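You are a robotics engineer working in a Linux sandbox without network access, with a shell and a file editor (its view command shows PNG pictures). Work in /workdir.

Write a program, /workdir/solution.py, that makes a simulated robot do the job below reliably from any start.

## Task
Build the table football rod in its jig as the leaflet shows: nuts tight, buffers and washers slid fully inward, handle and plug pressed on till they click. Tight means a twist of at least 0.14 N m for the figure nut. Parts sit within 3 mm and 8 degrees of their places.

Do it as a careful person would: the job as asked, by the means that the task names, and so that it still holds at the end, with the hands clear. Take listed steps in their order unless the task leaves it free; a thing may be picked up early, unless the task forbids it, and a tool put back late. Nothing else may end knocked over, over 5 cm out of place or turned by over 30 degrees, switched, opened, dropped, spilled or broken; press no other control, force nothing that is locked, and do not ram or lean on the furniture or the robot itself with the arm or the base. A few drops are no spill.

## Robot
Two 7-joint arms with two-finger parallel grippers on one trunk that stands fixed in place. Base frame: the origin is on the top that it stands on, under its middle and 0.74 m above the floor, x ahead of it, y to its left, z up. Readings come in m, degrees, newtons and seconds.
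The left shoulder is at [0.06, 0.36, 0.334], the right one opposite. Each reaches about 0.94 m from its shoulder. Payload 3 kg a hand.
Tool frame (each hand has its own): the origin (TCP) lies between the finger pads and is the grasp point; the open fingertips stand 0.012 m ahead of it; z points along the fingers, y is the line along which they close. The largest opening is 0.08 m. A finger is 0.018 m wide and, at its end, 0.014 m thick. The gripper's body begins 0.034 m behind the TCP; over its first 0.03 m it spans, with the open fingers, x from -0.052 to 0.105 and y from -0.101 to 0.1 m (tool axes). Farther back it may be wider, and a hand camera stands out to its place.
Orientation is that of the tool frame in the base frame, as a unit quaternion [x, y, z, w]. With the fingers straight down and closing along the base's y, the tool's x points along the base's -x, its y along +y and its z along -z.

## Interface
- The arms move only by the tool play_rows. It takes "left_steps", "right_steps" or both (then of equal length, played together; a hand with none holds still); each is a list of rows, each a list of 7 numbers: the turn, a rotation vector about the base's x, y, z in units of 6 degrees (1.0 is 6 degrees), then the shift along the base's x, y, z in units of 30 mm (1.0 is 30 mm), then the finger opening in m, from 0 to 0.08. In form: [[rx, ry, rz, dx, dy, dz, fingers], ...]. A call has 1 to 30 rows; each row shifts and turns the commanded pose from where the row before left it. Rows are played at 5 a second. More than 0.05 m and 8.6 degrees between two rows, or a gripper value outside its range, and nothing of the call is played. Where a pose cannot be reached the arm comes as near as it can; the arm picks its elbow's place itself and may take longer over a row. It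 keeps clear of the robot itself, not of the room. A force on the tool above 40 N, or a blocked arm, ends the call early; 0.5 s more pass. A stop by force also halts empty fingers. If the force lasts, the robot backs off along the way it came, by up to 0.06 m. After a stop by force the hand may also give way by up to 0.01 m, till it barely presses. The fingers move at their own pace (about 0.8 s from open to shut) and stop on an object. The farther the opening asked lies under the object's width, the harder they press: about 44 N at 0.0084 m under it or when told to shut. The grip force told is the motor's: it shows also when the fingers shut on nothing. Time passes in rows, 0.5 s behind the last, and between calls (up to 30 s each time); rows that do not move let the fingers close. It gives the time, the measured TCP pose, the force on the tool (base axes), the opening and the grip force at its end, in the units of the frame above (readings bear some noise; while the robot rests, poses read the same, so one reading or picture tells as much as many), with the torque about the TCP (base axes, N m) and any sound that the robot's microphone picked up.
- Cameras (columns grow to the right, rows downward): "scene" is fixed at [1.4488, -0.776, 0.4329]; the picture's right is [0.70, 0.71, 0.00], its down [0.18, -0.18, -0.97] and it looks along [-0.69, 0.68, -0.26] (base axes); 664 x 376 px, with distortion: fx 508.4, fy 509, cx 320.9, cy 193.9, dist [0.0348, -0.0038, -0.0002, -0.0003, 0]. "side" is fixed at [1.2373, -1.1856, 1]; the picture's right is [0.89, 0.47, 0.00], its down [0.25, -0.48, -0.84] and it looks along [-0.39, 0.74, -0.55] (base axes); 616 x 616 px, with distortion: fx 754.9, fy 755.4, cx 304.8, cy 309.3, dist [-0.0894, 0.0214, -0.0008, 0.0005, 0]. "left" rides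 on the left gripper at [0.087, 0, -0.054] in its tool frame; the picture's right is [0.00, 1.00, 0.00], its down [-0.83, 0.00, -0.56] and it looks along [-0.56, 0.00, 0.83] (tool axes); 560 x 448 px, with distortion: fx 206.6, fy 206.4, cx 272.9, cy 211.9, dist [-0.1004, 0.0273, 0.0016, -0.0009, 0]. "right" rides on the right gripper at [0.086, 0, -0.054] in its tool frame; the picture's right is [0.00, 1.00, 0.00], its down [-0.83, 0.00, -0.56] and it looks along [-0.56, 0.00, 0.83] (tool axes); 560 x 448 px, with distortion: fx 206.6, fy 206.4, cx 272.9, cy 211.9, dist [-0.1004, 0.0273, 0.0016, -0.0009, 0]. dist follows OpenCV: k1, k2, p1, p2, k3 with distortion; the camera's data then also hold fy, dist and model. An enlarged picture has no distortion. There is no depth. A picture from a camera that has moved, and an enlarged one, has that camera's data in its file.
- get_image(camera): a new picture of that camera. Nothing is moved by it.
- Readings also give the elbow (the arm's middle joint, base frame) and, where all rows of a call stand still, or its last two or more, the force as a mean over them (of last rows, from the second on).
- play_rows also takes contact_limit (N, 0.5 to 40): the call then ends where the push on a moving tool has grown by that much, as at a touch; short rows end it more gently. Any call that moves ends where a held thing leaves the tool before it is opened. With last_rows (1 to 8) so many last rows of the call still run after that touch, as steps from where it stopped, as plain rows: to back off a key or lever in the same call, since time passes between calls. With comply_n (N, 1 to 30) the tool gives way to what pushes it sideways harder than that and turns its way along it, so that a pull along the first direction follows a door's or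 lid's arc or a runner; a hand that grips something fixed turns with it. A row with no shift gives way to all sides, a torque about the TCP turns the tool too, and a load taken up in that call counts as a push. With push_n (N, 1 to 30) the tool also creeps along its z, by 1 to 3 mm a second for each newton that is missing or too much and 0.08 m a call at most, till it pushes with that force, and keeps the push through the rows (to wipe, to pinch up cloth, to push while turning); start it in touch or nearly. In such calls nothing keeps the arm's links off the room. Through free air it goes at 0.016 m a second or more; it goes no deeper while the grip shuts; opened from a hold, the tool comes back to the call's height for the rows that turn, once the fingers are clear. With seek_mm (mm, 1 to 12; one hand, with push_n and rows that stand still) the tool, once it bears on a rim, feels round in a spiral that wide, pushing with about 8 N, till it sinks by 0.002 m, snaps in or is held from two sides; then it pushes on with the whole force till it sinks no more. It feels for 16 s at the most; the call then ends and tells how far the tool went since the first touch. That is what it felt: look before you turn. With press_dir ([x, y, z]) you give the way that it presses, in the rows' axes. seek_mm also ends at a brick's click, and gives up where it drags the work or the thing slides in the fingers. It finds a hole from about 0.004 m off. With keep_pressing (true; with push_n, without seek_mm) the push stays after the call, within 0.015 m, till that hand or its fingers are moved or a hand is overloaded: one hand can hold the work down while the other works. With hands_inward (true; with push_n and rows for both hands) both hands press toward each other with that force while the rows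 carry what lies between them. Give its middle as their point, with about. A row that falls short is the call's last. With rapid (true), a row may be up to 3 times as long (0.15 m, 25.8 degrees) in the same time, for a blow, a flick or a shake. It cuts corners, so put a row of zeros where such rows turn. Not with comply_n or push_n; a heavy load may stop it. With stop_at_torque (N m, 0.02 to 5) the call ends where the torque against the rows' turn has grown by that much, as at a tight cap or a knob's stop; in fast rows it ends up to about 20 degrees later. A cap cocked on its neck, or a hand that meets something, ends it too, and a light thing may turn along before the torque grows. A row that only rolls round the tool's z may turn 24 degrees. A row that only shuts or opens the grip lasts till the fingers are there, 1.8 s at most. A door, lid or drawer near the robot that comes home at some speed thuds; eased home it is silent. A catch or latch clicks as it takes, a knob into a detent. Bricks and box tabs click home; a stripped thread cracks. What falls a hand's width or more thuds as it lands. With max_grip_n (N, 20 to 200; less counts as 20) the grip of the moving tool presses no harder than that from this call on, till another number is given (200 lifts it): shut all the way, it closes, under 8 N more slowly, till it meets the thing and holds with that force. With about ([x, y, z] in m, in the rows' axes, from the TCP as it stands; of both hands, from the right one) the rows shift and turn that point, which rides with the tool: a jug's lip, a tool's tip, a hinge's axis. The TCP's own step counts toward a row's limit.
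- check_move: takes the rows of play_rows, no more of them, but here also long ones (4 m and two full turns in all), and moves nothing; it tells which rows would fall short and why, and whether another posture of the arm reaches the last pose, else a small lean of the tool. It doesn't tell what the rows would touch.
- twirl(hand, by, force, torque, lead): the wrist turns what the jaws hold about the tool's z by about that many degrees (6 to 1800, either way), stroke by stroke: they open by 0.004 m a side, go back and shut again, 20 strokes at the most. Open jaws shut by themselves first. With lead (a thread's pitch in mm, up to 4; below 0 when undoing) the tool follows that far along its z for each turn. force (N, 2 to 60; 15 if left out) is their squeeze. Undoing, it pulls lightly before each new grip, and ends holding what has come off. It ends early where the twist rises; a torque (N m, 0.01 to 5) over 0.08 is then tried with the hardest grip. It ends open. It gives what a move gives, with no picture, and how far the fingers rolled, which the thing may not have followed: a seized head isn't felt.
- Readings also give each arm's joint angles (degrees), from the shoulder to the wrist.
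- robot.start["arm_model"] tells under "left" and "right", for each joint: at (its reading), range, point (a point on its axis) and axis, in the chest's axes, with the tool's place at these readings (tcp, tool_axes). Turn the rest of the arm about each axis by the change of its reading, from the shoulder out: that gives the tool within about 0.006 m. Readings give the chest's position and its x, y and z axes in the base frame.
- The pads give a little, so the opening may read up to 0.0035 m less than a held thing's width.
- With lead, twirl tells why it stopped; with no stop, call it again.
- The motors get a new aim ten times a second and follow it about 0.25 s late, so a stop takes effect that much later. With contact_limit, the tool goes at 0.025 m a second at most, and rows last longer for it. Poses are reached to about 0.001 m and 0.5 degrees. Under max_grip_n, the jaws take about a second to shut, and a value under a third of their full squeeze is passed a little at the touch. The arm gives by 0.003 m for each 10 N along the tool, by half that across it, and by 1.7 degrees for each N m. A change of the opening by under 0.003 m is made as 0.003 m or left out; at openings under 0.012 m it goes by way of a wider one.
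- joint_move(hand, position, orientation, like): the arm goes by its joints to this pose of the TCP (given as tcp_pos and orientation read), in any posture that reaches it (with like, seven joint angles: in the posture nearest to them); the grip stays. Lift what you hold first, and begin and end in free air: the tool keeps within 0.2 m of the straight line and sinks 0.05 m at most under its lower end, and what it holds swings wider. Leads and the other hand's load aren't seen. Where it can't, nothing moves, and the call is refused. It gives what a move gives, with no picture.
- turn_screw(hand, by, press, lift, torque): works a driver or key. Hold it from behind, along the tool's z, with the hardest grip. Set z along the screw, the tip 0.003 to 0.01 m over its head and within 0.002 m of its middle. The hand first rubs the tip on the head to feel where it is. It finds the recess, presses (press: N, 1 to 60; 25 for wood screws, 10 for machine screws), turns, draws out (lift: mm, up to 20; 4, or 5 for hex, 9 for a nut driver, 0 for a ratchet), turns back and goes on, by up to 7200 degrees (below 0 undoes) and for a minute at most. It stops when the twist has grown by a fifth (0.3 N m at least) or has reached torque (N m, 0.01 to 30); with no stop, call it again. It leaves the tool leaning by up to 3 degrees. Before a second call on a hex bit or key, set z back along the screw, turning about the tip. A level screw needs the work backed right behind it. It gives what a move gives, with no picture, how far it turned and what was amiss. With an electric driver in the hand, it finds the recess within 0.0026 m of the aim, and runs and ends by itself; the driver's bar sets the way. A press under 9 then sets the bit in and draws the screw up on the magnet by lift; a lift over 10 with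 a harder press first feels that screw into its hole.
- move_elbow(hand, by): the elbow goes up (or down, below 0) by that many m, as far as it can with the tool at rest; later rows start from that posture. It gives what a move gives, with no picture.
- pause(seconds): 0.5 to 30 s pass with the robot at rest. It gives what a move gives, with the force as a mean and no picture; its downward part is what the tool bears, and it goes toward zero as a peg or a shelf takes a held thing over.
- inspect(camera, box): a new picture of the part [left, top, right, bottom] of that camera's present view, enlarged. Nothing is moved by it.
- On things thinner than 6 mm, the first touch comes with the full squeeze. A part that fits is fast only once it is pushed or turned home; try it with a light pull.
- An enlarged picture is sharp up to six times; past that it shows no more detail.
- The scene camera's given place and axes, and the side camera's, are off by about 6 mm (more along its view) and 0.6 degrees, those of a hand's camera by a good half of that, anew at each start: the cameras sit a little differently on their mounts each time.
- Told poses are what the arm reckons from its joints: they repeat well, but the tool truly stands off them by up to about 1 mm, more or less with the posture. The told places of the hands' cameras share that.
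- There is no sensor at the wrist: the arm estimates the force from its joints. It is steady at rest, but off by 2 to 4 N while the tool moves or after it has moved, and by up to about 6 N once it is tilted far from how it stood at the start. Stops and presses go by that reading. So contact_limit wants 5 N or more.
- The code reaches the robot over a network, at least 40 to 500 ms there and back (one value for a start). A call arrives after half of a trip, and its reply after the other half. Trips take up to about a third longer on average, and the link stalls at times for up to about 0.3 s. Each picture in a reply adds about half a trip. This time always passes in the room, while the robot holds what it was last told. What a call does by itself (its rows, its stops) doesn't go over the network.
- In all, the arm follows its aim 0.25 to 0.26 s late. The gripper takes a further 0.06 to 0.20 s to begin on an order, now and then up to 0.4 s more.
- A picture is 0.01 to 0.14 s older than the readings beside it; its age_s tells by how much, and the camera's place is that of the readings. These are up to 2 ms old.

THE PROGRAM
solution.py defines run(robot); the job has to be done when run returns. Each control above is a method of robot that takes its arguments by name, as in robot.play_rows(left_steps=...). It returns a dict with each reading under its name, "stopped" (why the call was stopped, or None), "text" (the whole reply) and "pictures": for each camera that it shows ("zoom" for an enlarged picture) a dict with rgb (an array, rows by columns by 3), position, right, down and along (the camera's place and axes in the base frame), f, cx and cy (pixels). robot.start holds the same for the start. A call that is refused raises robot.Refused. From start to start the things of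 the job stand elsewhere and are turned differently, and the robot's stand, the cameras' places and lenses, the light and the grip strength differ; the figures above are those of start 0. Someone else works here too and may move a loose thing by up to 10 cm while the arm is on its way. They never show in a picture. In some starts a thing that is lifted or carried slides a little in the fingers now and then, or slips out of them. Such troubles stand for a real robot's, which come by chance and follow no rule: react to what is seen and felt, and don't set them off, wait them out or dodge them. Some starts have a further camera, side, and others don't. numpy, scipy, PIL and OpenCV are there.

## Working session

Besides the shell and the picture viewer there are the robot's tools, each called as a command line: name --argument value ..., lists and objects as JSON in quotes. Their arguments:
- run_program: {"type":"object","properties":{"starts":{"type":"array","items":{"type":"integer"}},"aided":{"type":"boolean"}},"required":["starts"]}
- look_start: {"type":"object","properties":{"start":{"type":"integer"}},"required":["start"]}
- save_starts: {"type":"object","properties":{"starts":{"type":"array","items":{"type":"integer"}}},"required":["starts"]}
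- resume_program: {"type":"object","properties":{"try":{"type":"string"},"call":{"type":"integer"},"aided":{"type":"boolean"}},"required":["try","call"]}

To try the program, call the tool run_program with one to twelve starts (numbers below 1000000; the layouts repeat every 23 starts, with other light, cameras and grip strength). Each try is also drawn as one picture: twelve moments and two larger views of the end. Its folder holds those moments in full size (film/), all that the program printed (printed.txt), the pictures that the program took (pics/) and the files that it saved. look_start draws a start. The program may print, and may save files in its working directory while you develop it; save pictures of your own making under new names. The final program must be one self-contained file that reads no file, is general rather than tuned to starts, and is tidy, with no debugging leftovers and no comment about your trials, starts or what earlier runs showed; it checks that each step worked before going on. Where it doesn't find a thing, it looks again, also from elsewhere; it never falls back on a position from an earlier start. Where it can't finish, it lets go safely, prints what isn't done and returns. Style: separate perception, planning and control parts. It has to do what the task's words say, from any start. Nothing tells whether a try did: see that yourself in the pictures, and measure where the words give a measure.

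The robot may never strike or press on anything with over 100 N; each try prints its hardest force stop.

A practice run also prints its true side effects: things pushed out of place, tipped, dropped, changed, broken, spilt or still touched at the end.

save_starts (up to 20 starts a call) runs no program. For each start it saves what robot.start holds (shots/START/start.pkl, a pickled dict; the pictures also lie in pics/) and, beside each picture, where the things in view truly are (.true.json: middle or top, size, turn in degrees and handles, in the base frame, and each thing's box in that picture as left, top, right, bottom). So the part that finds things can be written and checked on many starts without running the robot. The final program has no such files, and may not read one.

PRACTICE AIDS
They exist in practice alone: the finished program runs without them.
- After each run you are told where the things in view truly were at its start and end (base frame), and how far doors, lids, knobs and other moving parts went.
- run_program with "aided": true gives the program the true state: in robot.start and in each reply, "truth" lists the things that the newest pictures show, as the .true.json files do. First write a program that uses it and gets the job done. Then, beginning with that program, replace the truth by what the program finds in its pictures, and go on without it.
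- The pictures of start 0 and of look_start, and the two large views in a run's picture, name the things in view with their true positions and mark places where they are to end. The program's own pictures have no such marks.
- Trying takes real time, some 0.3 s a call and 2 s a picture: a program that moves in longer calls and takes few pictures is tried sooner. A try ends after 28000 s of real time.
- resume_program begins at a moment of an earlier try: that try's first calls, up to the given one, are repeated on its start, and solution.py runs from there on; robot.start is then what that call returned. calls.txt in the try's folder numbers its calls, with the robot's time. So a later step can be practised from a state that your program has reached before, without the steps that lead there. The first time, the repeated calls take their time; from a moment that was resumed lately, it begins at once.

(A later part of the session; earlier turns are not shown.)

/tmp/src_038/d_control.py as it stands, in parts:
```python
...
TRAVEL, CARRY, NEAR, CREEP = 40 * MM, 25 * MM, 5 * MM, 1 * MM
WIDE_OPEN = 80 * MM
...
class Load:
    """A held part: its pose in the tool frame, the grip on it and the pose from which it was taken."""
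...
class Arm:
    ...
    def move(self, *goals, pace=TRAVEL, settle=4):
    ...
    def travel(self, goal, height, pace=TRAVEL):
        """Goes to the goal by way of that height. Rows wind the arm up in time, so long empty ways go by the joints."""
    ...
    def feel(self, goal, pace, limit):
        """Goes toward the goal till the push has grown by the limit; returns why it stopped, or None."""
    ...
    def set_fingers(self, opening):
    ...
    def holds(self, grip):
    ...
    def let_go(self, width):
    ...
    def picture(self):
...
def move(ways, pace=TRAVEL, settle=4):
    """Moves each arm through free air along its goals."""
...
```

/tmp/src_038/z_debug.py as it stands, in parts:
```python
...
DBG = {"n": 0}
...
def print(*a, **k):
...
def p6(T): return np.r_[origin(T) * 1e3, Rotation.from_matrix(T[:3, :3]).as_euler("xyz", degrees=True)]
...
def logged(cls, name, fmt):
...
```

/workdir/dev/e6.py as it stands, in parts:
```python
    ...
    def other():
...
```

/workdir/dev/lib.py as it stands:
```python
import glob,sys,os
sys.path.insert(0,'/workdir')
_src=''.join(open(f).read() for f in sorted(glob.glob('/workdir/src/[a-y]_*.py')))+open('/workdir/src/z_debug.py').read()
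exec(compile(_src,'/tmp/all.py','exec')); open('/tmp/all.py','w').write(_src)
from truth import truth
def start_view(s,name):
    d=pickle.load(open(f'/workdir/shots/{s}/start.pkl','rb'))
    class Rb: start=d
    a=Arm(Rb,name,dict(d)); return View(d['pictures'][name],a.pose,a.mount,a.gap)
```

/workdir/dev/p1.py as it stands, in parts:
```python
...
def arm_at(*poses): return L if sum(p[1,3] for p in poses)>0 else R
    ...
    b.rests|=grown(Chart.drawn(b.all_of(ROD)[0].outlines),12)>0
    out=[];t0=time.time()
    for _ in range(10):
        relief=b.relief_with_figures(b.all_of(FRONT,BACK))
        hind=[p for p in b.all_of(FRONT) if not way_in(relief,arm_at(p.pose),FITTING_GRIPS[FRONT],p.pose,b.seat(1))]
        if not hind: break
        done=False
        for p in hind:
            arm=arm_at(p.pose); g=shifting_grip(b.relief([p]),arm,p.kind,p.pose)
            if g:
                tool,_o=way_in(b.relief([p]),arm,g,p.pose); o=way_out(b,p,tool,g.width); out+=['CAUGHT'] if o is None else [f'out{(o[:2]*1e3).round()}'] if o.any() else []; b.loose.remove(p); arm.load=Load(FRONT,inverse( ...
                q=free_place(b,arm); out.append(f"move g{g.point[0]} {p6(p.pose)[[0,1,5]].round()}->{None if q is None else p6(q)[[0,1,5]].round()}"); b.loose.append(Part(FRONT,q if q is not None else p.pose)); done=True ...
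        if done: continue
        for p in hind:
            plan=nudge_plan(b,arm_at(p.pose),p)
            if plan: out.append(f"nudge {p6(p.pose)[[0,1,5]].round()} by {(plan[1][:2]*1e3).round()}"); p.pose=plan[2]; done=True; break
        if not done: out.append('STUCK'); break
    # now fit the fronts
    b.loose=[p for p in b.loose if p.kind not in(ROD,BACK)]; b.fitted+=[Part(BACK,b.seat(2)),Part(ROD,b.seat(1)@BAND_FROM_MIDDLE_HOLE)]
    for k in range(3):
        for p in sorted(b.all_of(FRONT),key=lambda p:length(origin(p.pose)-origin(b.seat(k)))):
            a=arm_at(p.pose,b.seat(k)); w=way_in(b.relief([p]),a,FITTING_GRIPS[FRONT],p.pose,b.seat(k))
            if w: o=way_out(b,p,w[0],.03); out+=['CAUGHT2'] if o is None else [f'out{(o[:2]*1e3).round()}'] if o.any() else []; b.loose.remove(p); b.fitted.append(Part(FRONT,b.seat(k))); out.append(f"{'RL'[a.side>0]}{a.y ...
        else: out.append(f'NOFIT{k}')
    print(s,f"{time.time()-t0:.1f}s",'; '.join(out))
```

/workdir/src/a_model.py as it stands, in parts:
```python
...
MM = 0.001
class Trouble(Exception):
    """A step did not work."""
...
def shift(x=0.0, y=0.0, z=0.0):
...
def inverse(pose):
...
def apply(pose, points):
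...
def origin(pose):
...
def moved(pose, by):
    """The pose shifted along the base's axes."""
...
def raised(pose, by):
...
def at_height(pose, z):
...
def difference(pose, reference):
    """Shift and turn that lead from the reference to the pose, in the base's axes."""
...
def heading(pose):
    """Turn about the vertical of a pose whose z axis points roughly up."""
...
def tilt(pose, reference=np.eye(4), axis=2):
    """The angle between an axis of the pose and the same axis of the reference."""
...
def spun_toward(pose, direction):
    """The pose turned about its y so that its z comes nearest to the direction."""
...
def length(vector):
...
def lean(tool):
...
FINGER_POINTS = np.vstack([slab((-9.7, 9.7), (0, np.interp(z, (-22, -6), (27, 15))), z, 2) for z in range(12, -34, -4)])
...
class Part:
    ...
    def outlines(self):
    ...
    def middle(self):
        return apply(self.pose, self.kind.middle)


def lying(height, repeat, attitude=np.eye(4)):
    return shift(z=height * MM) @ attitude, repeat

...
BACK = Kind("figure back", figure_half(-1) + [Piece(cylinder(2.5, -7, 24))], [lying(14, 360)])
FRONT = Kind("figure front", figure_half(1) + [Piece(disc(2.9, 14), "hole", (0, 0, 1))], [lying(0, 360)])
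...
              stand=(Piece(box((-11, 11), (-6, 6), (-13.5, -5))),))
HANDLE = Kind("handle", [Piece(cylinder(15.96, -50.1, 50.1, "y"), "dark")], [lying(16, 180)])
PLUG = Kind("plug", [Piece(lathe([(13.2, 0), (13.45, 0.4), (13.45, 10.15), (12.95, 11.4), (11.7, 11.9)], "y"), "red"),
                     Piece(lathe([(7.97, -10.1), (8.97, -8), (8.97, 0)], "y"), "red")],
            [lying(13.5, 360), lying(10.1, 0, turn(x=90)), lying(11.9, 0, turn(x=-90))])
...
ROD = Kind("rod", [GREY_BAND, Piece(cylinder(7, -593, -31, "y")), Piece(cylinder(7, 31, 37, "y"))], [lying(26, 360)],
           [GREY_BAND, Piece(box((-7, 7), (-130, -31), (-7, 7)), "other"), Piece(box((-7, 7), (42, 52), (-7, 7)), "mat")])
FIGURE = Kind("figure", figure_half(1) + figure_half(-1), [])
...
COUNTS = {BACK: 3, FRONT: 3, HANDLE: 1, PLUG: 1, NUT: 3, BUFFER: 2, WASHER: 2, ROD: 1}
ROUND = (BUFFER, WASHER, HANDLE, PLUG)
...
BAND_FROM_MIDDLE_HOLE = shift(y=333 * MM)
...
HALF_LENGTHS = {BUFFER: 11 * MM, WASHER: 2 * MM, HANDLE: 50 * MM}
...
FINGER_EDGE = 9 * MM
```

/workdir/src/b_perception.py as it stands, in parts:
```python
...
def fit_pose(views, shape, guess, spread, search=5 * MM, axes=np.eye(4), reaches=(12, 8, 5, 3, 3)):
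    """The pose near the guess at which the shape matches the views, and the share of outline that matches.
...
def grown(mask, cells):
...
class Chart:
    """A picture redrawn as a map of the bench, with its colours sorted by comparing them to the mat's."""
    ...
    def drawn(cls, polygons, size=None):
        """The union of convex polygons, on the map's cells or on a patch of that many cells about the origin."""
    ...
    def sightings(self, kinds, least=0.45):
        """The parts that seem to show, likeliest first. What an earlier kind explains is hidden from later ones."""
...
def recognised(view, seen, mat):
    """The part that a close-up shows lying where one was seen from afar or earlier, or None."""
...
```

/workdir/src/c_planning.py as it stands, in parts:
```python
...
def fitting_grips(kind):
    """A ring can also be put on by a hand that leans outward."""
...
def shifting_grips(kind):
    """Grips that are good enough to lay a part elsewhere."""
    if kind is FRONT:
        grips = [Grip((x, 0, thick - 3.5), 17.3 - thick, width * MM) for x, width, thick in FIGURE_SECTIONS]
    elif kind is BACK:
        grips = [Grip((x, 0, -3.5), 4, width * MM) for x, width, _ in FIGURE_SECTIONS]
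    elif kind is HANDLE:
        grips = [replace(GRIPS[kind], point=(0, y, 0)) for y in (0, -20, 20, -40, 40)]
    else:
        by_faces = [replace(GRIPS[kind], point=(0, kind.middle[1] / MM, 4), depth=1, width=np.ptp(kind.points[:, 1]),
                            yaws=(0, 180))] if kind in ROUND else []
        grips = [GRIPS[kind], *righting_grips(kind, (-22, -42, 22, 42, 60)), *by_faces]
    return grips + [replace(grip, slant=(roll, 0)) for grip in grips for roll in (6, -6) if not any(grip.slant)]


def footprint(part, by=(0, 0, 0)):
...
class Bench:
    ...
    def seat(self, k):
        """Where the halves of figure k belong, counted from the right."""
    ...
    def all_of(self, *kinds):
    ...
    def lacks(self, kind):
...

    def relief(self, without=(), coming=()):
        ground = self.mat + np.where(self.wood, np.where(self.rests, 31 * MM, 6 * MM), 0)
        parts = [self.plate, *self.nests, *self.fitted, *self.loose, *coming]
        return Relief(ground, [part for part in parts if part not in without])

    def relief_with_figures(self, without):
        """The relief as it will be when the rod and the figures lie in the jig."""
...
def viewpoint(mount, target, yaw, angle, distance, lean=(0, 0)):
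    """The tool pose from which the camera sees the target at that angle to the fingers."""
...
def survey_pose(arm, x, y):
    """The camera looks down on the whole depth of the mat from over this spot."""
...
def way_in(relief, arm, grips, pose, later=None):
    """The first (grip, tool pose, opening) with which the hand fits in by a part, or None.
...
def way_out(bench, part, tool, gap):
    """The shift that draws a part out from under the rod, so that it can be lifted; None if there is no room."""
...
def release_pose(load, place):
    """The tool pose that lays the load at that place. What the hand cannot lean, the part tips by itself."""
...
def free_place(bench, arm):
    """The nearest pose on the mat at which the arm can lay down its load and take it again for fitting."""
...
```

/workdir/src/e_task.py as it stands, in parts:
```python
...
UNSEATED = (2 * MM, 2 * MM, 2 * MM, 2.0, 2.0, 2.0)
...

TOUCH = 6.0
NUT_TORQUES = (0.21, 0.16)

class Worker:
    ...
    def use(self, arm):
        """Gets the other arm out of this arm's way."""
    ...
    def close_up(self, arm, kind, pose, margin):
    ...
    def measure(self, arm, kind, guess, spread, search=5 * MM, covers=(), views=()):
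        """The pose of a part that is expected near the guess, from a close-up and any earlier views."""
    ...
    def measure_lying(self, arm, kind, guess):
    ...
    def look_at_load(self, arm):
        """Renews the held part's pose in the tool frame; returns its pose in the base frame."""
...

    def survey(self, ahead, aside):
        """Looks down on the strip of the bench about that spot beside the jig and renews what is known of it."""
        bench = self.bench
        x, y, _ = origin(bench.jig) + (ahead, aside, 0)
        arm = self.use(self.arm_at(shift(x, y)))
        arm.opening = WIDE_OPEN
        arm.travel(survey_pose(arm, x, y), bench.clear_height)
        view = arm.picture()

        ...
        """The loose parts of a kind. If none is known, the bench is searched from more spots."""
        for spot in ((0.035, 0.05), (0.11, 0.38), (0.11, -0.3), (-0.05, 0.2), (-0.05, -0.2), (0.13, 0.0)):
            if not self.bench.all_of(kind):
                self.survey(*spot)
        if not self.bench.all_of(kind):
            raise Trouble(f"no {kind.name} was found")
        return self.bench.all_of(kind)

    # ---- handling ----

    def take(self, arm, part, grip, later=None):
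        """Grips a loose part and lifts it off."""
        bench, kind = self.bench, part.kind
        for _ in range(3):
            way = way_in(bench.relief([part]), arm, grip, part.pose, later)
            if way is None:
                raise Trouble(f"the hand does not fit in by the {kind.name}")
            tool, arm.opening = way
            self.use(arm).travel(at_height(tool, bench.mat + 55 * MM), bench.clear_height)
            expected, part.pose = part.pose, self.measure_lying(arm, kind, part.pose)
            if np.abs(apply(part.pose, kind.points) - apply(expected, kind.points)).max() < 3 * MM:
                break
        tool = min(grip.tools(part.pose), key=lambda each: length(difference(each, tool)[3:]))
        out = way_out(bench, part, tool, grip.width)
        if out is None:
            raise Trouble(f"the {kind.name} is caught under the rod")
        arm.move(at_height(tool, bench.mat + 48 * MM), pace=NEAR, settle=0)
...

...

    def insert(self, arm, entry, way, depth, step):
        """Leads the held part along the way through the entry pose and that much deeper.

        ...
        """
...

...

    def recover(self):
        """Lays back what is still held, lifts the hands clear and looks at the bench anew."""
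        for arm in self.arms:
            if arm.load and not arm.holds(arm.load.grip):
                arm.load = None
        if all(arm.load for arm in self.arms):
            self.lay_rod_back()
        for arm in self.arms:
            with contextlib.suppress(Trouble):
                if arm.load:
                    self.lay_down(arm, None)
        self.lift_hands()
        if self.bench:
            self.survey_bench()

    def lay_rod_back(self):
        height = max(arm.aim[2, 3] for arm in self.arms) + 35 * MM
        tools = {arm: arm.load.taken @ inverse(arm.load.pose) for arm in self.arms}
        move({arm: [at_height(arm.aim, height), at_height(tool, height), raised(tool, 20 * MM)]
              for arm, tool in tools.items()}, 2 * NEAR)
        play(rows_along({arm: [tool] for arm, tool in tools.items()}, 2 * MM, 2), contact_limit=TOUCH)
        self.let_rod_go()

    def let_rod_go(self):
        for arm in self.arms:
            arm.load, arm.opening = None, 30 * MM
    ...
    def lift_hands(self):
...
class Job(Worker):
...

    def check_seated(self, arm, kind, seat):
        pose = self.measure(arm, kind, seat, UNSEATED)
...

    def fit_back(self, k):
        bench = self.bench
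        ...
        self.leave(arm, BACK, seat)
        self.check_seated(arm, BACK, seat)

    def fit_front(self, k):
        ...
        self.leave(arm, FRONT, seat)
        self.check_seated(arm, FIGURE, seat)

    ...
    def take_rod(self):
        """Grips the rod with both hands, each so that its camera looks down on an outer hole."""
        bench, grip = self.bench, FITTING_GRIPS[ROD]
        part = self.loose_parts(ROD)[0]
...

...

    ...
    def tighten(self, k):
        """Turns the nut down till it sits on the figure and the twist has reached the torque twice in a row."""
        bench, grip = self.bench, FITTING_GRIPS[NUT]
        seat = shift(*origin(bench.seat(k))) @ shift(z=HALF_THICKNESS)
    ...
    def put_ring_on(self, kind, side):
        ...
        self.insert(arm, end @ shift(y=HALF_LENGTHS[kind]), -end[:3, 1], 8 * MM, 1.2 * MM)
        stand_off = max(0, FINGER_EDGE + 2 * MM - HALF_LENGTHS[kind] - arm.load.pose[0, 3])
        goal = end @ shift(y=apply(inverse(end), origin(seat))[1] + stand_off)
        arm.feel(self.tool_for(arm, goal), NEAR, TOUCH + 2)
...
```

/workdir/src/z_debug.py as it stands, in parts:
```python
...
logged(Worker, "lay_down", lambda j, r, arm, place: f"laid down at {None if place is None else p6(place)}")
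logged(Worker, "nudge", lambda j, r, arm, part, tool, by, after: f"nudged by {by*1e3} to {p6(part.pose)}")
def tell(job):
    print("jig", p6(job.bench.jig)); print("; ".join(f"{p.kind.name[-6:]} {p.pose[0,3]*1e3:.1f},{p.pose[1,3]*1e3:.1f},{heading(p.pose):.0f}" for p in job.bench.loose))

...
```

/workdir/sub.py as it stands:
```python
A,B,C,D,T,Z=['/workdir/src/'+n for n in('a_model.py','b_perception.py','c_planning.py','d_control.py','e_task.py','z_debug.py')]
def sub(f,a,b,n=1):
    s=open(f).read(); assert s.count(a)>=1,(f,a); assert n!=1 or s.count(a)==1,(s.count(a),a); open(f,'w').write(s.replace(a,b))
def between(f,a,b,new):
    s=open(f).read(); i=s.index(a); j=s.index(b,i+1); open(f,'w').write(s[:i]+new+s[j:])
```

```bash
cd /workdir && python3 - <<'E'
from sub import *
sub(C,'17.3 - thick','16.5 - thick')
sub(T,'FITTING_GRIPS[ROD]','GRIPS[ROD]'); sub(T,'FITTING_GRIPS[NUT]','GRIPS[NUT]')
sub(T,'FITTING_GRIPS[FRONT]','fitting_grips(FRONT)')
sub(T,'''TOUCH = 6.0
''','''# Spots from which the bench is surveyed: ahead of and to the left of the jig's middle.
SURVEY_SPOTS = ((0.035, 0.255), (0.035, -0.185), (0.035, 0.05), (0.11, 0.38), (0.11, -0.3), (-0.05, 0.2), (-0.05, -0.2))
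TOUCH = 6.0
''')
between(T,'    def survey(self','    # ---- handling','''    def chart(self, view, parts):
        """The chart of a view, without the jig, what is fitted in it and these parts."""
        bench = self.bench
        covers = [points for part in bench.nests + bench.fitted + parts for points in part.outlines]
        return Chart(view, bench.mat, covers, bench.plate.outlines[0])

    def survey(self, ahead, aside):
        """Looks down on a strip of the bench and renews what is known of it; returns the view."""
        bench = self.bench
        x, y, _ = origin(bench.jig) + (ahead, aside, 0)
        arm = self.use(self.arm_at(shift(x, y)))
        arm.opening = WIDE_OPEN
        arm.travel(survey_pose(arm, x, y), bench.clear_height)
        view = arm.picture()

        def confirmed(sightings):
            for seen in sightings:
                if abs(seen.pose[1, 3] - y) < 0.26:
                    part = recognised(self.close_up(arm, seen.kind, seen.pose, 14 * MM), seen, bench.mat)
                    if part:
                        yield part

        def still_there(part):
            return [part] if abs(part.pose[1, 3] - y) > 0.25 else list(confirmed([part]))

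        rods = [rod for part in bench.all_of(ROD) for rod in still_there(part)]
        if not rods and not any(part.kind is ROD for part in bench.fitted):
            rods = list(itertools.islice(confirmed(self.chart(view, []).sightings([ROD])), 1))
        chart = self.chart(view, rods)
        found = list(confirmed(chart.sightings([FRONT, HANDLE, PLUG, NUT, BUFFER, WASHER])))
        for part in bench.loose:
            if part.kind is not ROD and not any(part.is_at(new) for new in found):
                found += still_there(part)
        bench.loose = rods + found
        bench.note_ground(chart, y)
        return view

    def look_closer(self, seen):
        """The part, however it lies, that shows from two sides near a sighting; or None."""
        arm, views = self.use(self.arm_at(seen.pose)), []
        for yaw in (0, -90 * arm.side):
            arm.travel(viewpoint(arm.mount, seen.middle, yaw, 25, 0.19), self.bench.clear_height)
            views.append(self.close_up(arm, seen.kind, seen.pose, 25 * MM))
        return found_astray(views, seen)

    def survey_bench(self):
        """Surveys both halves of the bench and, while a part is missing, looks closer and from more spots."""
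        bench, views = self.bench, [self.survey(*SURVEY_SPOTS[0])]
        for spot in SURVEY_SPOTS[1:]:
            views.append(self.survey(*spot))
            for kind, view in itertools.product(COUNTS, views):
                if kind is not ROD and bench.lacks(kind):
                    for seen in self.chart(view, bench.loose).sightings([kind], 0.25)[:2]:
                        part = self.look_closer(seen) if bench.lacks(kind) else None
                        if part and not any(part.is_at(known) for known in bench.loose + bench.fitted):
                            bench.loose.append(part)
            if not any(map(bench.lacks, COUNTS)):
                return
            views = []

    def loose_parts(self, kind):
        if not self.bench.all_of(kind):
            raise Trouble(f"no {kind.name} was found")
        return self.bench.all_of(kind)

''')
sub(A,'''        return apply(self.pose, self.kind.middle)
''','''        return apply(self.pose, self.kind.middle)

    def is_at(self, other):
        return length(self.middle - other.middle) < 14 * MM
''')
sub(C,'''    def relief(self, without=(), coming=()):''','''    def note_ground(self, chart, y):
        """Takes the mat and the wooden stands from the chart's strip about that y."""
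        strip = chart.seen & (np.abs(Chart.CORNER[1] + np.arange(Chart.CELLS[1]) * Chart.CELL - y) < 0.26)
        fringes = grown(np.uint8(chart.colours["red"] + chart.colours["brass"] > 0.3), 2) > 0
        self.wood[strip] = ((chart.colours["wood"] > 0.5) & ~fringes)[strip]
        self.on_mat |= chart.on_mat > 0
        for rod in self.all_of(ROD):
            self.rests |= grown(Chart.drawn(rod.outlines), 12) > 0

    def relief(self, without=(), coming=()):''')
between(T,'    def take(self','    def insert(','''    def hover(self, tool):
        """The pose over a tool pose at the bench from which the hand looks before it goes down."""
        return at_height(tool, max(self.bench.mat + 55 * MM, tool[2, 3] + 35 * MM))

    def take(self, arm, part, grips, later=None):
        """Grips a loose part and lifts it off."""
        bench, kind = self.bench, part.kind
        for _ in range(3):
            way = way_in(bench.relief([part]), arm, grips, part.pose, later)
            if way is None:
                raise Trouble(f"the hand does not fit in by the {kind.name}")
            grip, tool, arm.opening = way
            self.use(arm).travel(self.hover(tool), bench.clear_height)
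            expected, part.pose = part.pose, self.measure_lying(arm, kind, part.pose)
            tool = moved(tool, np.zeros(3))
            if np.abs(apply(part.pose, kind.points) - apply(expected, kind.points)).max() < 3 * MM:
                break
        tool = part.pose @ inverse(expected) @ tool
        out = way_out(bench, part, tool, grip.width)
        if out is None:
            raise Trouble(f"the {kind.name} is caught under the rod")
        arm.move(raised(self.hover(tool), -7 * MM), pace=NEAR, settle=0)
        if arm.feel(tool, 3 * MM, TOUCH + 2) and arm.pose[2, 3] > tool[2, 3] + 1.5 * MM:
            raise Trouble(f"the fingers met something on the way to the {kind.name}")
        arm.set_fingers(grip.width - grip.squeeze)
        if not arm.holds(grip):
            raise Trouble(f"the fingers missed the {kind.name}")
        bench.loose.remove(part)
        pose = spun_toward(part.pose, -tool[:3, 2]) if kind in ROUND else part.pose
        arm.load = Load(kind, inverse(tool) @ pose, grip, moved(pose, out))
        arm.move(raised(tool, MM), raised(moved(tool, out), MM), raised(moved(tool, out), 15 * MM),
                 pace=3 * MM, settle=0)

    def fetch(self, kind, seat, arm=None, keyed=True):
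        """Takes the loose part of that kind that lies nearest to its seat; returns the arm that holds it."""
        grips, later = fitting_grips(kind), seat if keyed else None
        for _ in range(5):
            parts = sorted(self.loose_parts(kind), key=lambda part: (
                part.pose[2, 3] < self.bench.mat + 19 * MM, length(origin(part.pose) - origin(seat))))
            for part in parts[:1] if arm else parts:
                hand = arm or self.arm_at(part.pose, seat)
                if way_in(self.bench.relief([part]), hand, grips, part.pose, later):
                    self.take(hand, part, grips, later)
                    return hand
            if not self.set_aside(parts) and not self.set_aside(self.bench.neighbours(parts[0])):
                break
        raise Trouble(f"no {kind.name} can be gripped")

    def set_aside(self, parts):
        """Lays one of the parts where and how the hand can take it for fitting; returns whether it found a way."""
        for part in parts:
            arm, grips = self.arm_at(part.pose), shifting_grips(part.kind)
            if way_in(self.bench.relief([part]), arm, grips, part.pose):
                self.take(arm, part, grips)
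                self.lay_down(arm, free_place(self.bench, arm))
                return True
        return False

    def lay_down(self, arm, place):
        """Lays the held part at that place or, without one, back where it was taken."""
        bench, load = self.bench, arm.load
        place = load.taken if place is None else place
        arm.travel(self.hover(release_pose(load, place)), bench.clear_height, CARRY)
        with contextlib.suppress(Trouble):
            self.look_at_load(arm)
        tool = release_pose(load, place)
        arm.move(raised(tool, 20 * MM), pace=NEAR, settle=0)
        arm.feel(tool, 2 * MM, TOUCH)
        arm.let_go(load.grip.width)
        arm.move(self.hover(arm.aim), pace=2 * NEAR)
        bench.loose.append(Part(load.kind, self.measure_lying(arm, load.kind, place)))

    def tool_for(self, arm, pose):
        """The tool pose that gives the held part this pose."""
        tool = pose @ inverse(arm.load.pose)
        if lean(tool) > 20 + length(arm.load.grip.slant):
            raise Trouble(f"the {arm.load.kind.name} has swung too far in the fingers")
        return tool

''')
sub(T,'''            tool = moved(tool, np.zeros(3))
''','')
sub(C,'''    def note_ground(''','''    def neighbours(self, part):
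        """The other loose parts that lie within a finger's room of it."""
        room = grown(footprint(part), 14) > 0
        return [other for other in self.loose
                if other is not part and other.kind is not ROD and room[footprint(other) > 0].any()]

    def note_ground(''')
sub(T,'''        stand_off = max(0, FINGER_EDGE + 2 * MM - HALF_LENGTHS[kind] - arm.load.pose[0, 3])
''','''        overhang = -apply(inverse(arm.load.pose), FINGER_POINTS)[:, 1].min() - HALF_LENGTHS[kind]
        stand_off = max(0, overhang + 1.3 * MM)
''')
between(T,'    def check_seated','    def fit_back','''    def check_seated(self, arm, shape):
        """Checks the figure half that was put in last. If it does not sit, it counts as a loose part again."""
        part = self.bench.fitted.pop()

        def sits(pose):
            miss = difference(pose, part.pose)
            return length(miss[:3]) < 2.5 * MM and length(miss[3:]) < 5

        with contextlib.suppress(Trouble):
            if sits(self.measure(arm, shape, part.pose, UNSEATED)):
                return self.bench.fitted.append(part)
        seen = self.look_closer(part)
        if seen and sits(seen.pose):
            return self.bench.fitted.append(part)
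        self.bench.loose += [seen] if seen else []
        raise Trouble(f"the {part.kind.name} does not sit in its place")

''')
sub(T,'self.check_seated(arm, BACK, seat)','self.check_seated(arm, BACK)')
sub(T,'self.check_seated(arm, FIGURE, seat)','self.check_seated(arm, FIGURE)')
between(T,'    def recover(self)','    def lay_rod_back','''    def recover(self):
        """Lays back what is still held, lifts the hands clear and looks at the bench anew."""
        if all(arm.load for arm in self.arms):
            for arm in self.arms:
                self.catch_rod(arm)
            self.lay_rod_back()
        for arm in self.arms:
            with contextlib.suppress(Trouble):
                if arm.load and arm.holds(arm.load.grip):
                    self.lay_down(arm, None if tilt(arm.load.taken) < 5 else free_place(self.bench, arm))
        self.lift_hands()
        if self.bench:
            self.survey_bench()

    def catch_rod(self, arm):
        """If the rod has dropped out of this hand, gropes for it downward, a pad's length at a time."""
        grip, lowest = arm.load.grip, self.bench.mat + 14 * MM
        while not arm.holds(grip) and arm.aim[2, 3] > lowest + MM:
            arm.set_fingers(44 * MM)
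            touched = arm.feel(at_height(arm.aim, max(arm.aim[2, 3] - 10 * MM, lowest)), 3 * MM, TOUCH + 2)
            arm.set_fingers(grip.width - grip.squeeze)
            if touched:
                break

''')
sub(T,'''        for arm in self.arms:
            if arm.aim[2, 3] < 0.12:''','''        for arm in self.arms:
            arm.load = None
            if arm.aim[2, 3] < 0.12:''')
sub(Z,'''logged(Worker, "nudge", lambda j, r, arm, part, tool, by, after: f"nudged by {by*1e3} to {p6(part.pose)}")
''','''logged(Worker, "look_closer", lambda j, r, seen: f"closer {seen.kind.name} {p6(seen.pose)} -> {r and p6(r.pose)} {DBG.get('astray')} v{DBG['n']} fit{DBG['f']}")
logged(Worker, "take", lambda j, r, arm, *a: f"took {arm.load.kind.name} {arm.load.grip.point} slant {arm.load.grip.slant} tool {p6(arm.aim)} lean {lean(arm.aim):.0f} held {p6(arm.load.pose)} gap {arm.gap*1e3:.1f}")
_astray = found_astray
def found_astray(views, seen):
    DBG["draw"] = False; t0 = time.process_time(); p = _astray(views, seen); DBG["draw"] = True; q = p or seen
    DBG["astray"] = f"share {fit_pose(views, q.kind.shape, q.pose, [1e-4] * 3 + [.01] * 3, 0)[1]:.2f} {time.process_time() - t0:.1f}s"
    return p
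''')
sub(Z,'''print("jig", p6(job.bench.jig)); print("; ".join(''','''print("jig", p6(job.bench.jig)); print("  " + "; ".join(''')
sub(Z,'''{heading(p.pose):.0f}" for p''','''{heading(p.pose):.0f}" + (f" t{tilt(p.pose):.0f}" if tilt(p.pose) > 3 else "") for p''')
E
python3 - <<'E'
import re
s=open('/workdir/dev/p1.py').read()
s=s.replace("FITTING_GRIPS[FRONT]","fitting_grips(FRONT)")
i=s.index("    out=[];t0")
s=s[:i]+'''    out=[];t0=time.time()
    def aside(parts):
        for p in parts:
            arm=arm_at(p.pose); w=way_in(b.relief([p]),arm,shifting_grips(p.kind),p.pose)
            if w:
                g,tool,_o=w; o=way_out(b,p,tool,g.width)
                if o is None: out.append('CAUGHT'); continue
                out.extend([f'out{(o[:2]*1e3).round()}'] if o.any() else []); b.loose.remove(p); arm.load=Load(p.kind,inverse(tool)@p.pose,g,p.pose)
                q=free_place(b,arm); out.append(f"move g{g.point[0]} s{g.slant[0]} z{(tool[2,3]-b.mat)*1e3:.0f} {p6(p.pose)[[0,1,5]].round()}->{None if q is None else p6(q)[[0,1,5]].round()}"); b.loose.append(Part(p.kind,q if q is not None else p.pose)); return True
    for _ in range(10):
        relief=b.relief_with_figures(b.all_of(FRONT,BACK))
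        hind=[p for p in b.all_of(FRONT) if not way_in(relief,arm_at(p.pose),fitting_grips(FRONT),p.pose,b.seat(1))]
        if not aside(hind): break
    out.append('|')
    b.loose=[p for p in b.loose if p.kind not in(ROD,BACK)]; b.fitted+=[Part(BACK,b.seat(2)),Part(ROD,b.seat(1)@BAND_FROM_MIDDLE_HOLE)]
    def fetch(k):
        for _ in range(5):
            parts=sorted(b.all_of(FRONT),key=lambda p:length(origin(p.pose)-origin(b.seat(k))))
            for p in parts:
                a=arm_at(p.pose,b.seat(k)); w=way_in(b.relief([p]),a,fitting_grips(FRONT),p.pose,b.seat(k))
                if w: o=way_out(b,p,w[1],.03); out.extend(['CAUGHT2'] if o is None else [f'out{(o[:2]*1e3).round()}'] if o.any() else []); b.loose.remove(p); b.fitted.append(Part(FRONT,b.seat(k))); out.append(f"{'RL'[a.side>0]}{(w[1][2,3]-b.mat)*1e3:.0f}"); return
            if not aside(parts) and not aside(b.neighbours(parts[0])): break
        out.append(f'NOFIT{k}')
    for k in range(3): fetch(k)
    print(s,f"{time.time()-t0:.1f}s",'; '.join(out))
'''
open('/workdir/dev/p1.py','w').write(s)
E
python3 dev/p1.py 300 > /tmp/p1.txt; head -25 /tmp/p1.txt | cut -c1-210; grep -c "NOFIT" /tmp/p1.txt; grep "NOFIT\|CAUGHT\|None" /tmp/p1.txt | cut -c1-200 | head
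```

```text
[0.39 0.15 0.01] [0.66 0.4  0.01]
min gaps [np.float32(16.0), np.float32(0.0)] 25.5752
0 0.3s move g1 s0 z13 [450. 344. 157.]->[496. 376.  90.]; move g1 s0 z13 [616. 183. 115.]->[616. 184.  45.]; |; L14; L14; L14
1 0.1s |; L14; L14; out[ 7. 39.]; L14
2 0.4s move g1 s0 z13 [514. 305. -82.]->[520. 304.   0.]; |; L14; L14; move g1 s0 z20 [389. 312. -79.]->[368. 344. -45.]; L14
3 0.2s move g1 s0 z13 [ 460.  252. -157.]->[536. 264.   0.]; |; L14; L14; L14
4 0.4s out[15.  0.]; move g1 s0 z13 [402. 226.  -7.]->[440. 400.  45.]; out[5. 0.]; move g1 s0 z13 [ 445.  323. -163.]->[512. 360.  45.]; |; L14; L14; L14
5 0.2s move g1 s0 z13 [522. 296. 105.]->[520. 296.   0.]; |; R14; L14; L14
6 0.2s move g1 s0 z13 [462. 246.  64.]->[520. 264.   0.]; |; L14; L14; L14
7 0.2s move g1 s0 z13 [451. 357.  94.]->[440. 400.  45.]; |; L14; L14; L14
8 0.2s move g17.5 s0 z13 [443. 218.  14.]->[520. 272.   0.]; |; L14; L14; L14
9 0.2s move g1 s0 z13 [513. 297. 142.]->[520. 296.   0.]; |; L14; L14; L14
10 0.2s move g1 s0 z13 [ 467.  257. -149.]->[520. 264.   0.]; |; L14; L14; L14
11 0.3s move g70 s0 z13 [395. 310. -75.]->[400. 408.   0.]; move g1 s0 z13 [579. 226. 173.]->[576. 224.   0.]; |; L14; L14; L14
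12 0.3s move g1 s0 z13 [445. 316. 103.]->[440. 400.  45.]; move g1 s0 z13 [510. 305.  70.]->[520. 320.   0.]; |; L14; L14; L14
13 0.3s move g1 s0 z13 [ 443.  366. -127.]->[440. 400.  45.]; move g1 s0 z13 [613. 204. -83.]->[616. 208.  45.]; |; L14; L14; L14
14 0.3s move g1 s0 z13 [ 501.  241. -173.]->[544. 280.  45.]; |; L14; L14; out[-38.  14.]; L14
15 0.3s move g1 s0 z13 [432. 246. -17.]->[536. 240.   0.]; move g1 s0 z13 [496. 333. 125.]->[512. 360.  45.]; |; L14; L14; L14
16 0.2s move g1 s0 z13 [ 475.  288. -123.]->[512. 360.  45.]; |; L14; L14; L14
17 0.2s move g1 s0 z13 [524. 385. -91.]->[528. 408.   0.]; |; L14; L14; L14
18 0.3s move g1 s0 z13 [460. 271. 158.]->[520. 296.   0.]; move g1 s0 z13 [452. 383.  13.]->[440. 400.  45.]; |; L14; L14; L14
19 0.4s move g-14 s0 z17 [407. 251. 100.]->[416. 376.  90.]; move g1 s0 z13 [491. 305. -27.]->[520. 264.   0.]; |; L14; L14; L14
20 0.3s out[15.  0.]; move g1 s0 z13 [434. 309. 156.]->[440. 400.  45.]; |; L14; L14; L14
21 0.2s move g1 s0 z13 [469. 256.  54.]->[520. 272.   0.]; |; L14; L14; L14
22 0.3s move g1 s0 z13 [ 440.  352. -117.]->[440. 400.  45.]; move g1 s0 z13 [501. 265.  87.]->[520. 264.   0.]; |; L14; L14; L14
0
97 0.2s move g1 s0 z13 [454. 374. 133.]->[440. 400.  45.]; |; CAUGHT2; L14; L14; L14
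```

```bash
cd /workdir && ls && wc -l src/* && cat build.sh && cat src/a_model.py
```

```text
a0.png
a1.png
a2.png
a3.png
a4.png
a5.png
a6.png
a7.png
bak
build.sh
dev
m.png
m2.png
m2_mount.npy
m3.png
m_mount.npy
mont.py
mounts.npy
pics
runs
shots
solution.py
src
start0
sub.py
truth.py
  298 src/a_model.py
  440 src/b_perception.py
  266 src/c_planning.py
  221 src/d_control.py
  618 src/e_task.py
  152 src/z_debug.py
 1995 total
#!/bin/bash
# build.sh [dev-main [checkpoint]]  : with an argument, a development build
cd /workdir
if [ -n "$1" ]; then cat src/[a-y]_*.py src/z_debug.py "$1" > solution.py; else cat src/[a-y]_*.py > solution.py; fi
if [ -n "$2" ]; then echo "STATE='$(cat $2)'" >> solution.py; fi
python3 -c "import ast;ast.parse(open('solution.py').read())"
"""Builds the table football rod in its jig, in the order of the leaflet.

Parts of this file:
  geometry    rigid transforms and the shapes of the parts and of the hand
  perception  finding parts in the hand cameras' pictures, camera calibration
  planning    grasps, viewpoints and free places
  control     moving the arms and fingers
  task        the leaflet's steps, each with its check

Lengths are in metres and angles in degrees; shapes are drawn in millimetres.
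"""
import contextlib
import itertools
from dataclasses import dataclass, replace
from functools import partial

import cv2
import numpy as np
from scipy.ndimage import median_filter
from scipy.spatial.transform import Rotation

MM = 0.001


class Trouble(Exception):
    """A step did not work."""


# ============================================================================
# Geometry
# ============================================================================

def shift(x=0.0, y=0.0, z=0.0):
    pose = np.eye(4)
    pose[:3, 3] = x, y, z
    return pose


def turn(x=0.0, y=0.0, z=0.0):
    pose = np.eye(4)
    pose[:3, :3] = Rotation.from_rotvec([x, y, z], degrees=True).as_matrix()
    return pose


def twist(six):
    return shift(*six[:3]) @ turn(*six[3:6])


def inverse(pose):
    return np.linalg.inv(pose)


def apply(pose, points):
    return np.asarray(points) @ pose[:3, :3].T + pose[:3, 3]


def origin(pose):
    return pose[:3, 3].copy()


def moved(pose, by):
    """The pose shifted along the base's axes."""
    return shift(*by) @ pose


def raised(pose, by):
    return shift(z=by) @ pose


def at_height(pose, z):
    return raised(pose, z - pose[2, 3])


def rotation_vector(pose):
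    return Rotation.from_matrix(pose[:3, :3]).as_rotvec(degrees=True)


def difference(pose, reference):
    """Shift and turn that lead from the reference to the pose, in the base's axes."""
    return np.r_[origin(pose) - origin(reference), rotation_vector(pose @ inverse(reference))]


def heading(pose):
    """Turn about the vertical of a pose whose z axis points roughly up."""
    return np.degrees(np.arctan2(pose[1, 0] - pose[0, 1], pose[0, 0] + pose[1, 1]))


def levelled(pose):
    return shift(*origin(pose)) @ turn(z=heading(pose))


def through(right, left):
    """The upright pose midway between two points whose y axis runs from the first to the second."""
    x, y, z = (left - right) / length(left - right)
    return shift(*(left + right) / 2) @ turn(z=np.degrees(np.arctan2(-x, y))) @ turn(x=np.degrees(np.arcsin(z)))


def tilt(pose, reference=np.eye(4), axis=2):
    """The angle between an axis of the pose and the same axis of the reference."""
    return np.degrees(np.arccos(np.clip(pose[:3, axis] @ reference[:3, axis], -1, 1)))


def spun_toward(pose, direction):
    """The pose turned about its y so that its z comes nearest to the direction."""
    x, _, z = direction @ pose[:3, :3]
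    return pose @ turn(y=np.degrees(np.arctan2(x, z)))


def wrapped(angle, middle=0.0):
    return (angle - middle + 180.0) % 360.0 - 180.0 + middle


def length(vector):
    return float(np.linalg.norm(vector))


UP, DOWN = np.array([0.0, 0.0, 1.0]), np.array([0.0, 0.0, -1.0])
FINGERS_DOWN = turn(y=180)


def tool_down(position, yaw=0.0):
    return shift(*position) @ turn(z=yaw) @ FINGERS_DOWN


def tool_yaw(tool):
    return heading(tool @ FINGERS_DOWN)


def lean(tool):
    return tilt(tool, FINGERS_DOWN)


def box(xs, ys, zs, rounding=0.3):
    low, high = np.sort([xs, ys, zs], axis=1).T
    octant = np.array([v for v in itertools.product(range(4), repeat=3) if sum(v) == 3], float)
    octant /= np.linalg.norm(octant, axis=1, keepdims=True)
    signs = np.array(list(itertools.product((-1, 1), repeat=3)))
    corners = signs[:, None] * ((high - low) / 2 - rounding + rounding * octant)
    return ((low + high) / 2 + corners).reshape(-1, 3) * MM


def lathe(profile, axis="z", at=(0, 0, 0), sides=48):
    """Body of revolution from (radius, place along the axis) pairs."""
    angles = np.arange(sides) * 2 * np.pi / sides
    rings = np.vstack([np.c_[r * np.cos(angles), r * np.sin(angles), np.full(sides, h)] for r, h in profile])
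    return (np.roll(rings, "zxy".index(axis), axis=1) + at) * MM


def cylinder(radius, start, end, axis="z", chamfer=0.6, at=(0, 0, 0)):
    return lathe([(radius - chamfer, start), (radius, start + chamfer),
                  (radius, end - chamfer), (radius - chamfer, end)], axis, at)


@dataclass
class Piece:
    """A convex piece of a shape.

    cue names the colour by which its outline shows; without one it only hides
    other outlines. With a normal it is a mark on a face, such as a hole.
    """
    points: np.ndarray
    cue: str = None
    normal: tuple = None


# A figure's half has its origin on the stud's axis in the joint face, x toward
# the feet and z along the stud. Round parts for the rod have their axis along y.

def figure_half(side):
    return [Piece(box((-20, 22), (-14.95, 14.95), (0, 14 * side), 3.0), "red"),
            Piece(box((-39.9, -20), (-8.9, 8.9), (0, 10 * side), 3.8), "red"),
            Piece(box((22, 34), (-8.5, 8.5), (0, 8.5 * side), 0.8)),
            Piece(box((34, 60.2), (-6.9, 6.9), (0, 5.5 * side), 1.2), "red"),
            Piece(box((60.2, 74.9), (-11.9, 11.9), (0, 7.4 * side), 1.5), "dark"),
            Piece(lathe([(7.5, -15.5), (7.5, 15.5)], "y", sides=12))]


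def nest_shape():
    pieces = [Piece(box((-24.45, 24.45), (-18.45, 18.45), (-19.8, 0)), "wood")]
    for sx, sy in itertools.product((-1, 1), repeat=2):
        pieces += [Piece(box((24.45 * sx, 13.55 * sx), (18.45 * sy, 15.5 * sy), (-1, 7)), "wood"),
                   Piece(box((24.45 * sx, 21.5 * sx), (15.5 * sy, 8.9 * sy), (-1, 7)), "wood")]
    return pieces


def hand_shape(gap):
    """Fingers and palm in the tool frame, a little oversize."""
    half = gap / MM / 2
    pieces = [Piece(box((-30, 30), (-101, 101), (-90, -35), 3))]
    for side in (-1, 1):
        tip = box((-9.3, 9.3), (side * (half - 0.3), side * (half + 14.5)), (-6, 10.5), 1.5)
        neck = box((-9.3, 9.3), (side * (half + 8), side * (half + 16)), (-8, -5))
        wrist = box((-10.5, 10.5), (side * (half + 12), side * (half + 27)), (-34, -21))
        pieces += [Piece(tip), Piece(np.vstack([neck, wrist]))]
    return pieces


def slab(xs, ys, z, step):
    """A grid of points at one z."""
    axes = [np.linspace(low, high, int(np.ceil((high - low) / step)) + 1) for low, high in (xs, ys)]
    return np.stack(np.meshgrid(*axes, [z]), axis=-1).reshape(-1, 3) * MM


FINGER_POINTS = np.vstack([slab((-9.7, 9.7), (0, np.interp(z, (-22, -6), (27, 15))), z, 2) for z in range(12, -34, -4)])
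BODY_POINTS = np.vstack([slab((-20, 20), (-102, 102), -33, 4), slab((-27, 27), (-102, 102), -60, 4),
                         slab((-54, -26), (-19, 19), -46, 4), slab((74, 100), (-14, 14), -49, 4),
                         slab((74, 114), (-14, 14), -68, 4)])


def hand_points(gap):
    """Points all through the fingers, the palm and the camera, in the tool frame."""
    finger = FINGER_POINTS + (0, gap / 2, 0)
    return np.vstack([finger, finger * (1, -1, 1), BODY_POINTS])


def disc(radius, height):
    return lathe([(radius, height)])


@dataclass(eq=False)
class Kind:
    """A kind of part.

    A lie is a pose in which it can rest over a point of the mat, with the turn after which it
    looks the same again; the first is the one to fit it from. The look is the coloured pieces by
    which it is told from afar. The stand is what may hide some of it while it lies there.
    """
    name: str
    shape: list
    lies: list
    look: list = None
    stand: tuple = ()

    def __post_init__(self):
        self.look = self.look or [piece for piece in self.shape if piece.cue == self.shape[0].cue]
        self.points = np.vstack([piece.points for piece in self.shape if piece.cue] or [self.shape[0].points])
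        self.middle = (self.points.min(axis=0) + self.points.max(axis=0)) / 2
        self.is_long = np.ptp(self.points, axis=0).max() > 50 * MM


@dataclass(eq=False)
class Part:
    kind: Kind
    pose: np.ndarray

    @property
    def outlines(self):
        return [apply(self.pose, piece.points) for piece in self.kind.shape]

    @property
    def middle(self):
        return apply(self.pose, self.kind.middle)

    def is_at(self, other):
        return length(self.middle - other.middle) < 14 * MM


def lying(height, repeat, attitude=np.eye(4)):
    return shift(z=height * MM) @ attitude, repeat


NEST_PITCH = 150 * MM
FOOT_REST = Piece(box((62, 73), (-10, 10), (-19.8, 7)), "wood")
NEST = Kind("nest", nest_shape(), [lying(32, 360)], nest_shape() + [FOOT_REST])
PLATE = Kind("plate", [Piece(box((-57, 70), (-186, 186), (-32, -19.8)))]
             + [Piece(FOOT_REST.points + (0, k * NEST_PITCH, 0)) for k in (-1, 0, 1)], [])
BACK = Kind("figure back", figure_half(-1) + [Piece(cylinder(2.5, -7, 24))], [lying(14, 360)])
FRONT = Kind("figure front", figure_half(1) + [Piece(disc(2.9, 14), "hole", (0, 0, 1))], [lying(0, 360)])
NUT = Kind("nut", [Piece(cylinder(10.47, 0, 10), "brass")], [lying(0, 0), lying(10.5, 180, turn(x=90))])
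BUFFER = Kind("buffer", [Piece(cylinder(13.48, -11, 11, "y"), "dark")], [lying(13.5, 180), lying(11, 0, turn(x=90))])
WASHER = Kind("washer", [Piece(cylinder(13.5, -2, 2, "y"), "white")], [lying(13.5, 180), lying(2, 0, turn(x=90))],
              stand=(Piece(box((-11, 11), (-6, 6), (-13.5, -5))),))
HANDLE = Kind("handle", [Piece(cylinder(15.96, -50.1, 50.1, "y"), "dark")], [lying(16, 180)])
PLUG = Kind("plug", [Piece(lathe([(13.2, 0), (13.45, 0.4), (13.45, 10.15), (12.95, 11.4), (11.7, 11.9)], "y"), "red"),
                     Piece(lathe([(7.97, -10.1), (8.97, -8), (8.97, 0)], "y"), "red")],
            [lying(13.5, 360), lying(10.1, 0, turn(x=90)), lying(11.9, 0, turn(x=-90))])
GREY_BAND = Piece(cylinder(7.05, -31, 31, "y", 0.2), "dark")
ROD = Kind("rod", [GREY_BAND, Piece(cylinder(7, -593, -31, "y")), Piece(cylinder(7, 31, 37, "y"))], [lying(26, 360)],
           [GREY_BAND, Piece(box((-7, 7), (-130, -31), (-7, 7)), "other"), Piece(box((-7, 7), (42, 52), (-7, 7)), "mat")])

FIGURE = Kind("figure", figure_half(1) + figure_half(-1), [])
ROD_PIECE = Kind("piece of rod", [Piece(cylinder(7, -35, 35, "y"))], [])

COUNTS = {BACK: 3, FRONT: 3, HANDLE: 1, PLUG: 1, NUT: 3, BUFFER: 2, WASHER: 2, ROD: 1}
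ROUND = (BUFFER, WASHER, HANDLE, PLUG)

RING_STOP = 19 * MM
NEST_ABOVE_MAT = 32 * MM
HALF_THICKNESS = 14 * MM
STUD_TIP = 24 * MM
SEAT_IN_NEST = shift(-1 * MM, 0, HALF_THICKNESS)
BAND_FROM_MIDDLE_HOLE = shift(y=333 * MM)
ROD_ENDS = {-1: 260 * MM, 1: 370 * MM}
HALF_LENGTHS = {BUFFER: 11 * MM, WASHER: 2 * MM, HANDLE: 50 * MM}
HANDLE_BORE = 59 * MM
SPIGOT = 10 * MM
THREAD_PITCH = 0.8 * MM
FINGER_EDGE = 9 * MM
```

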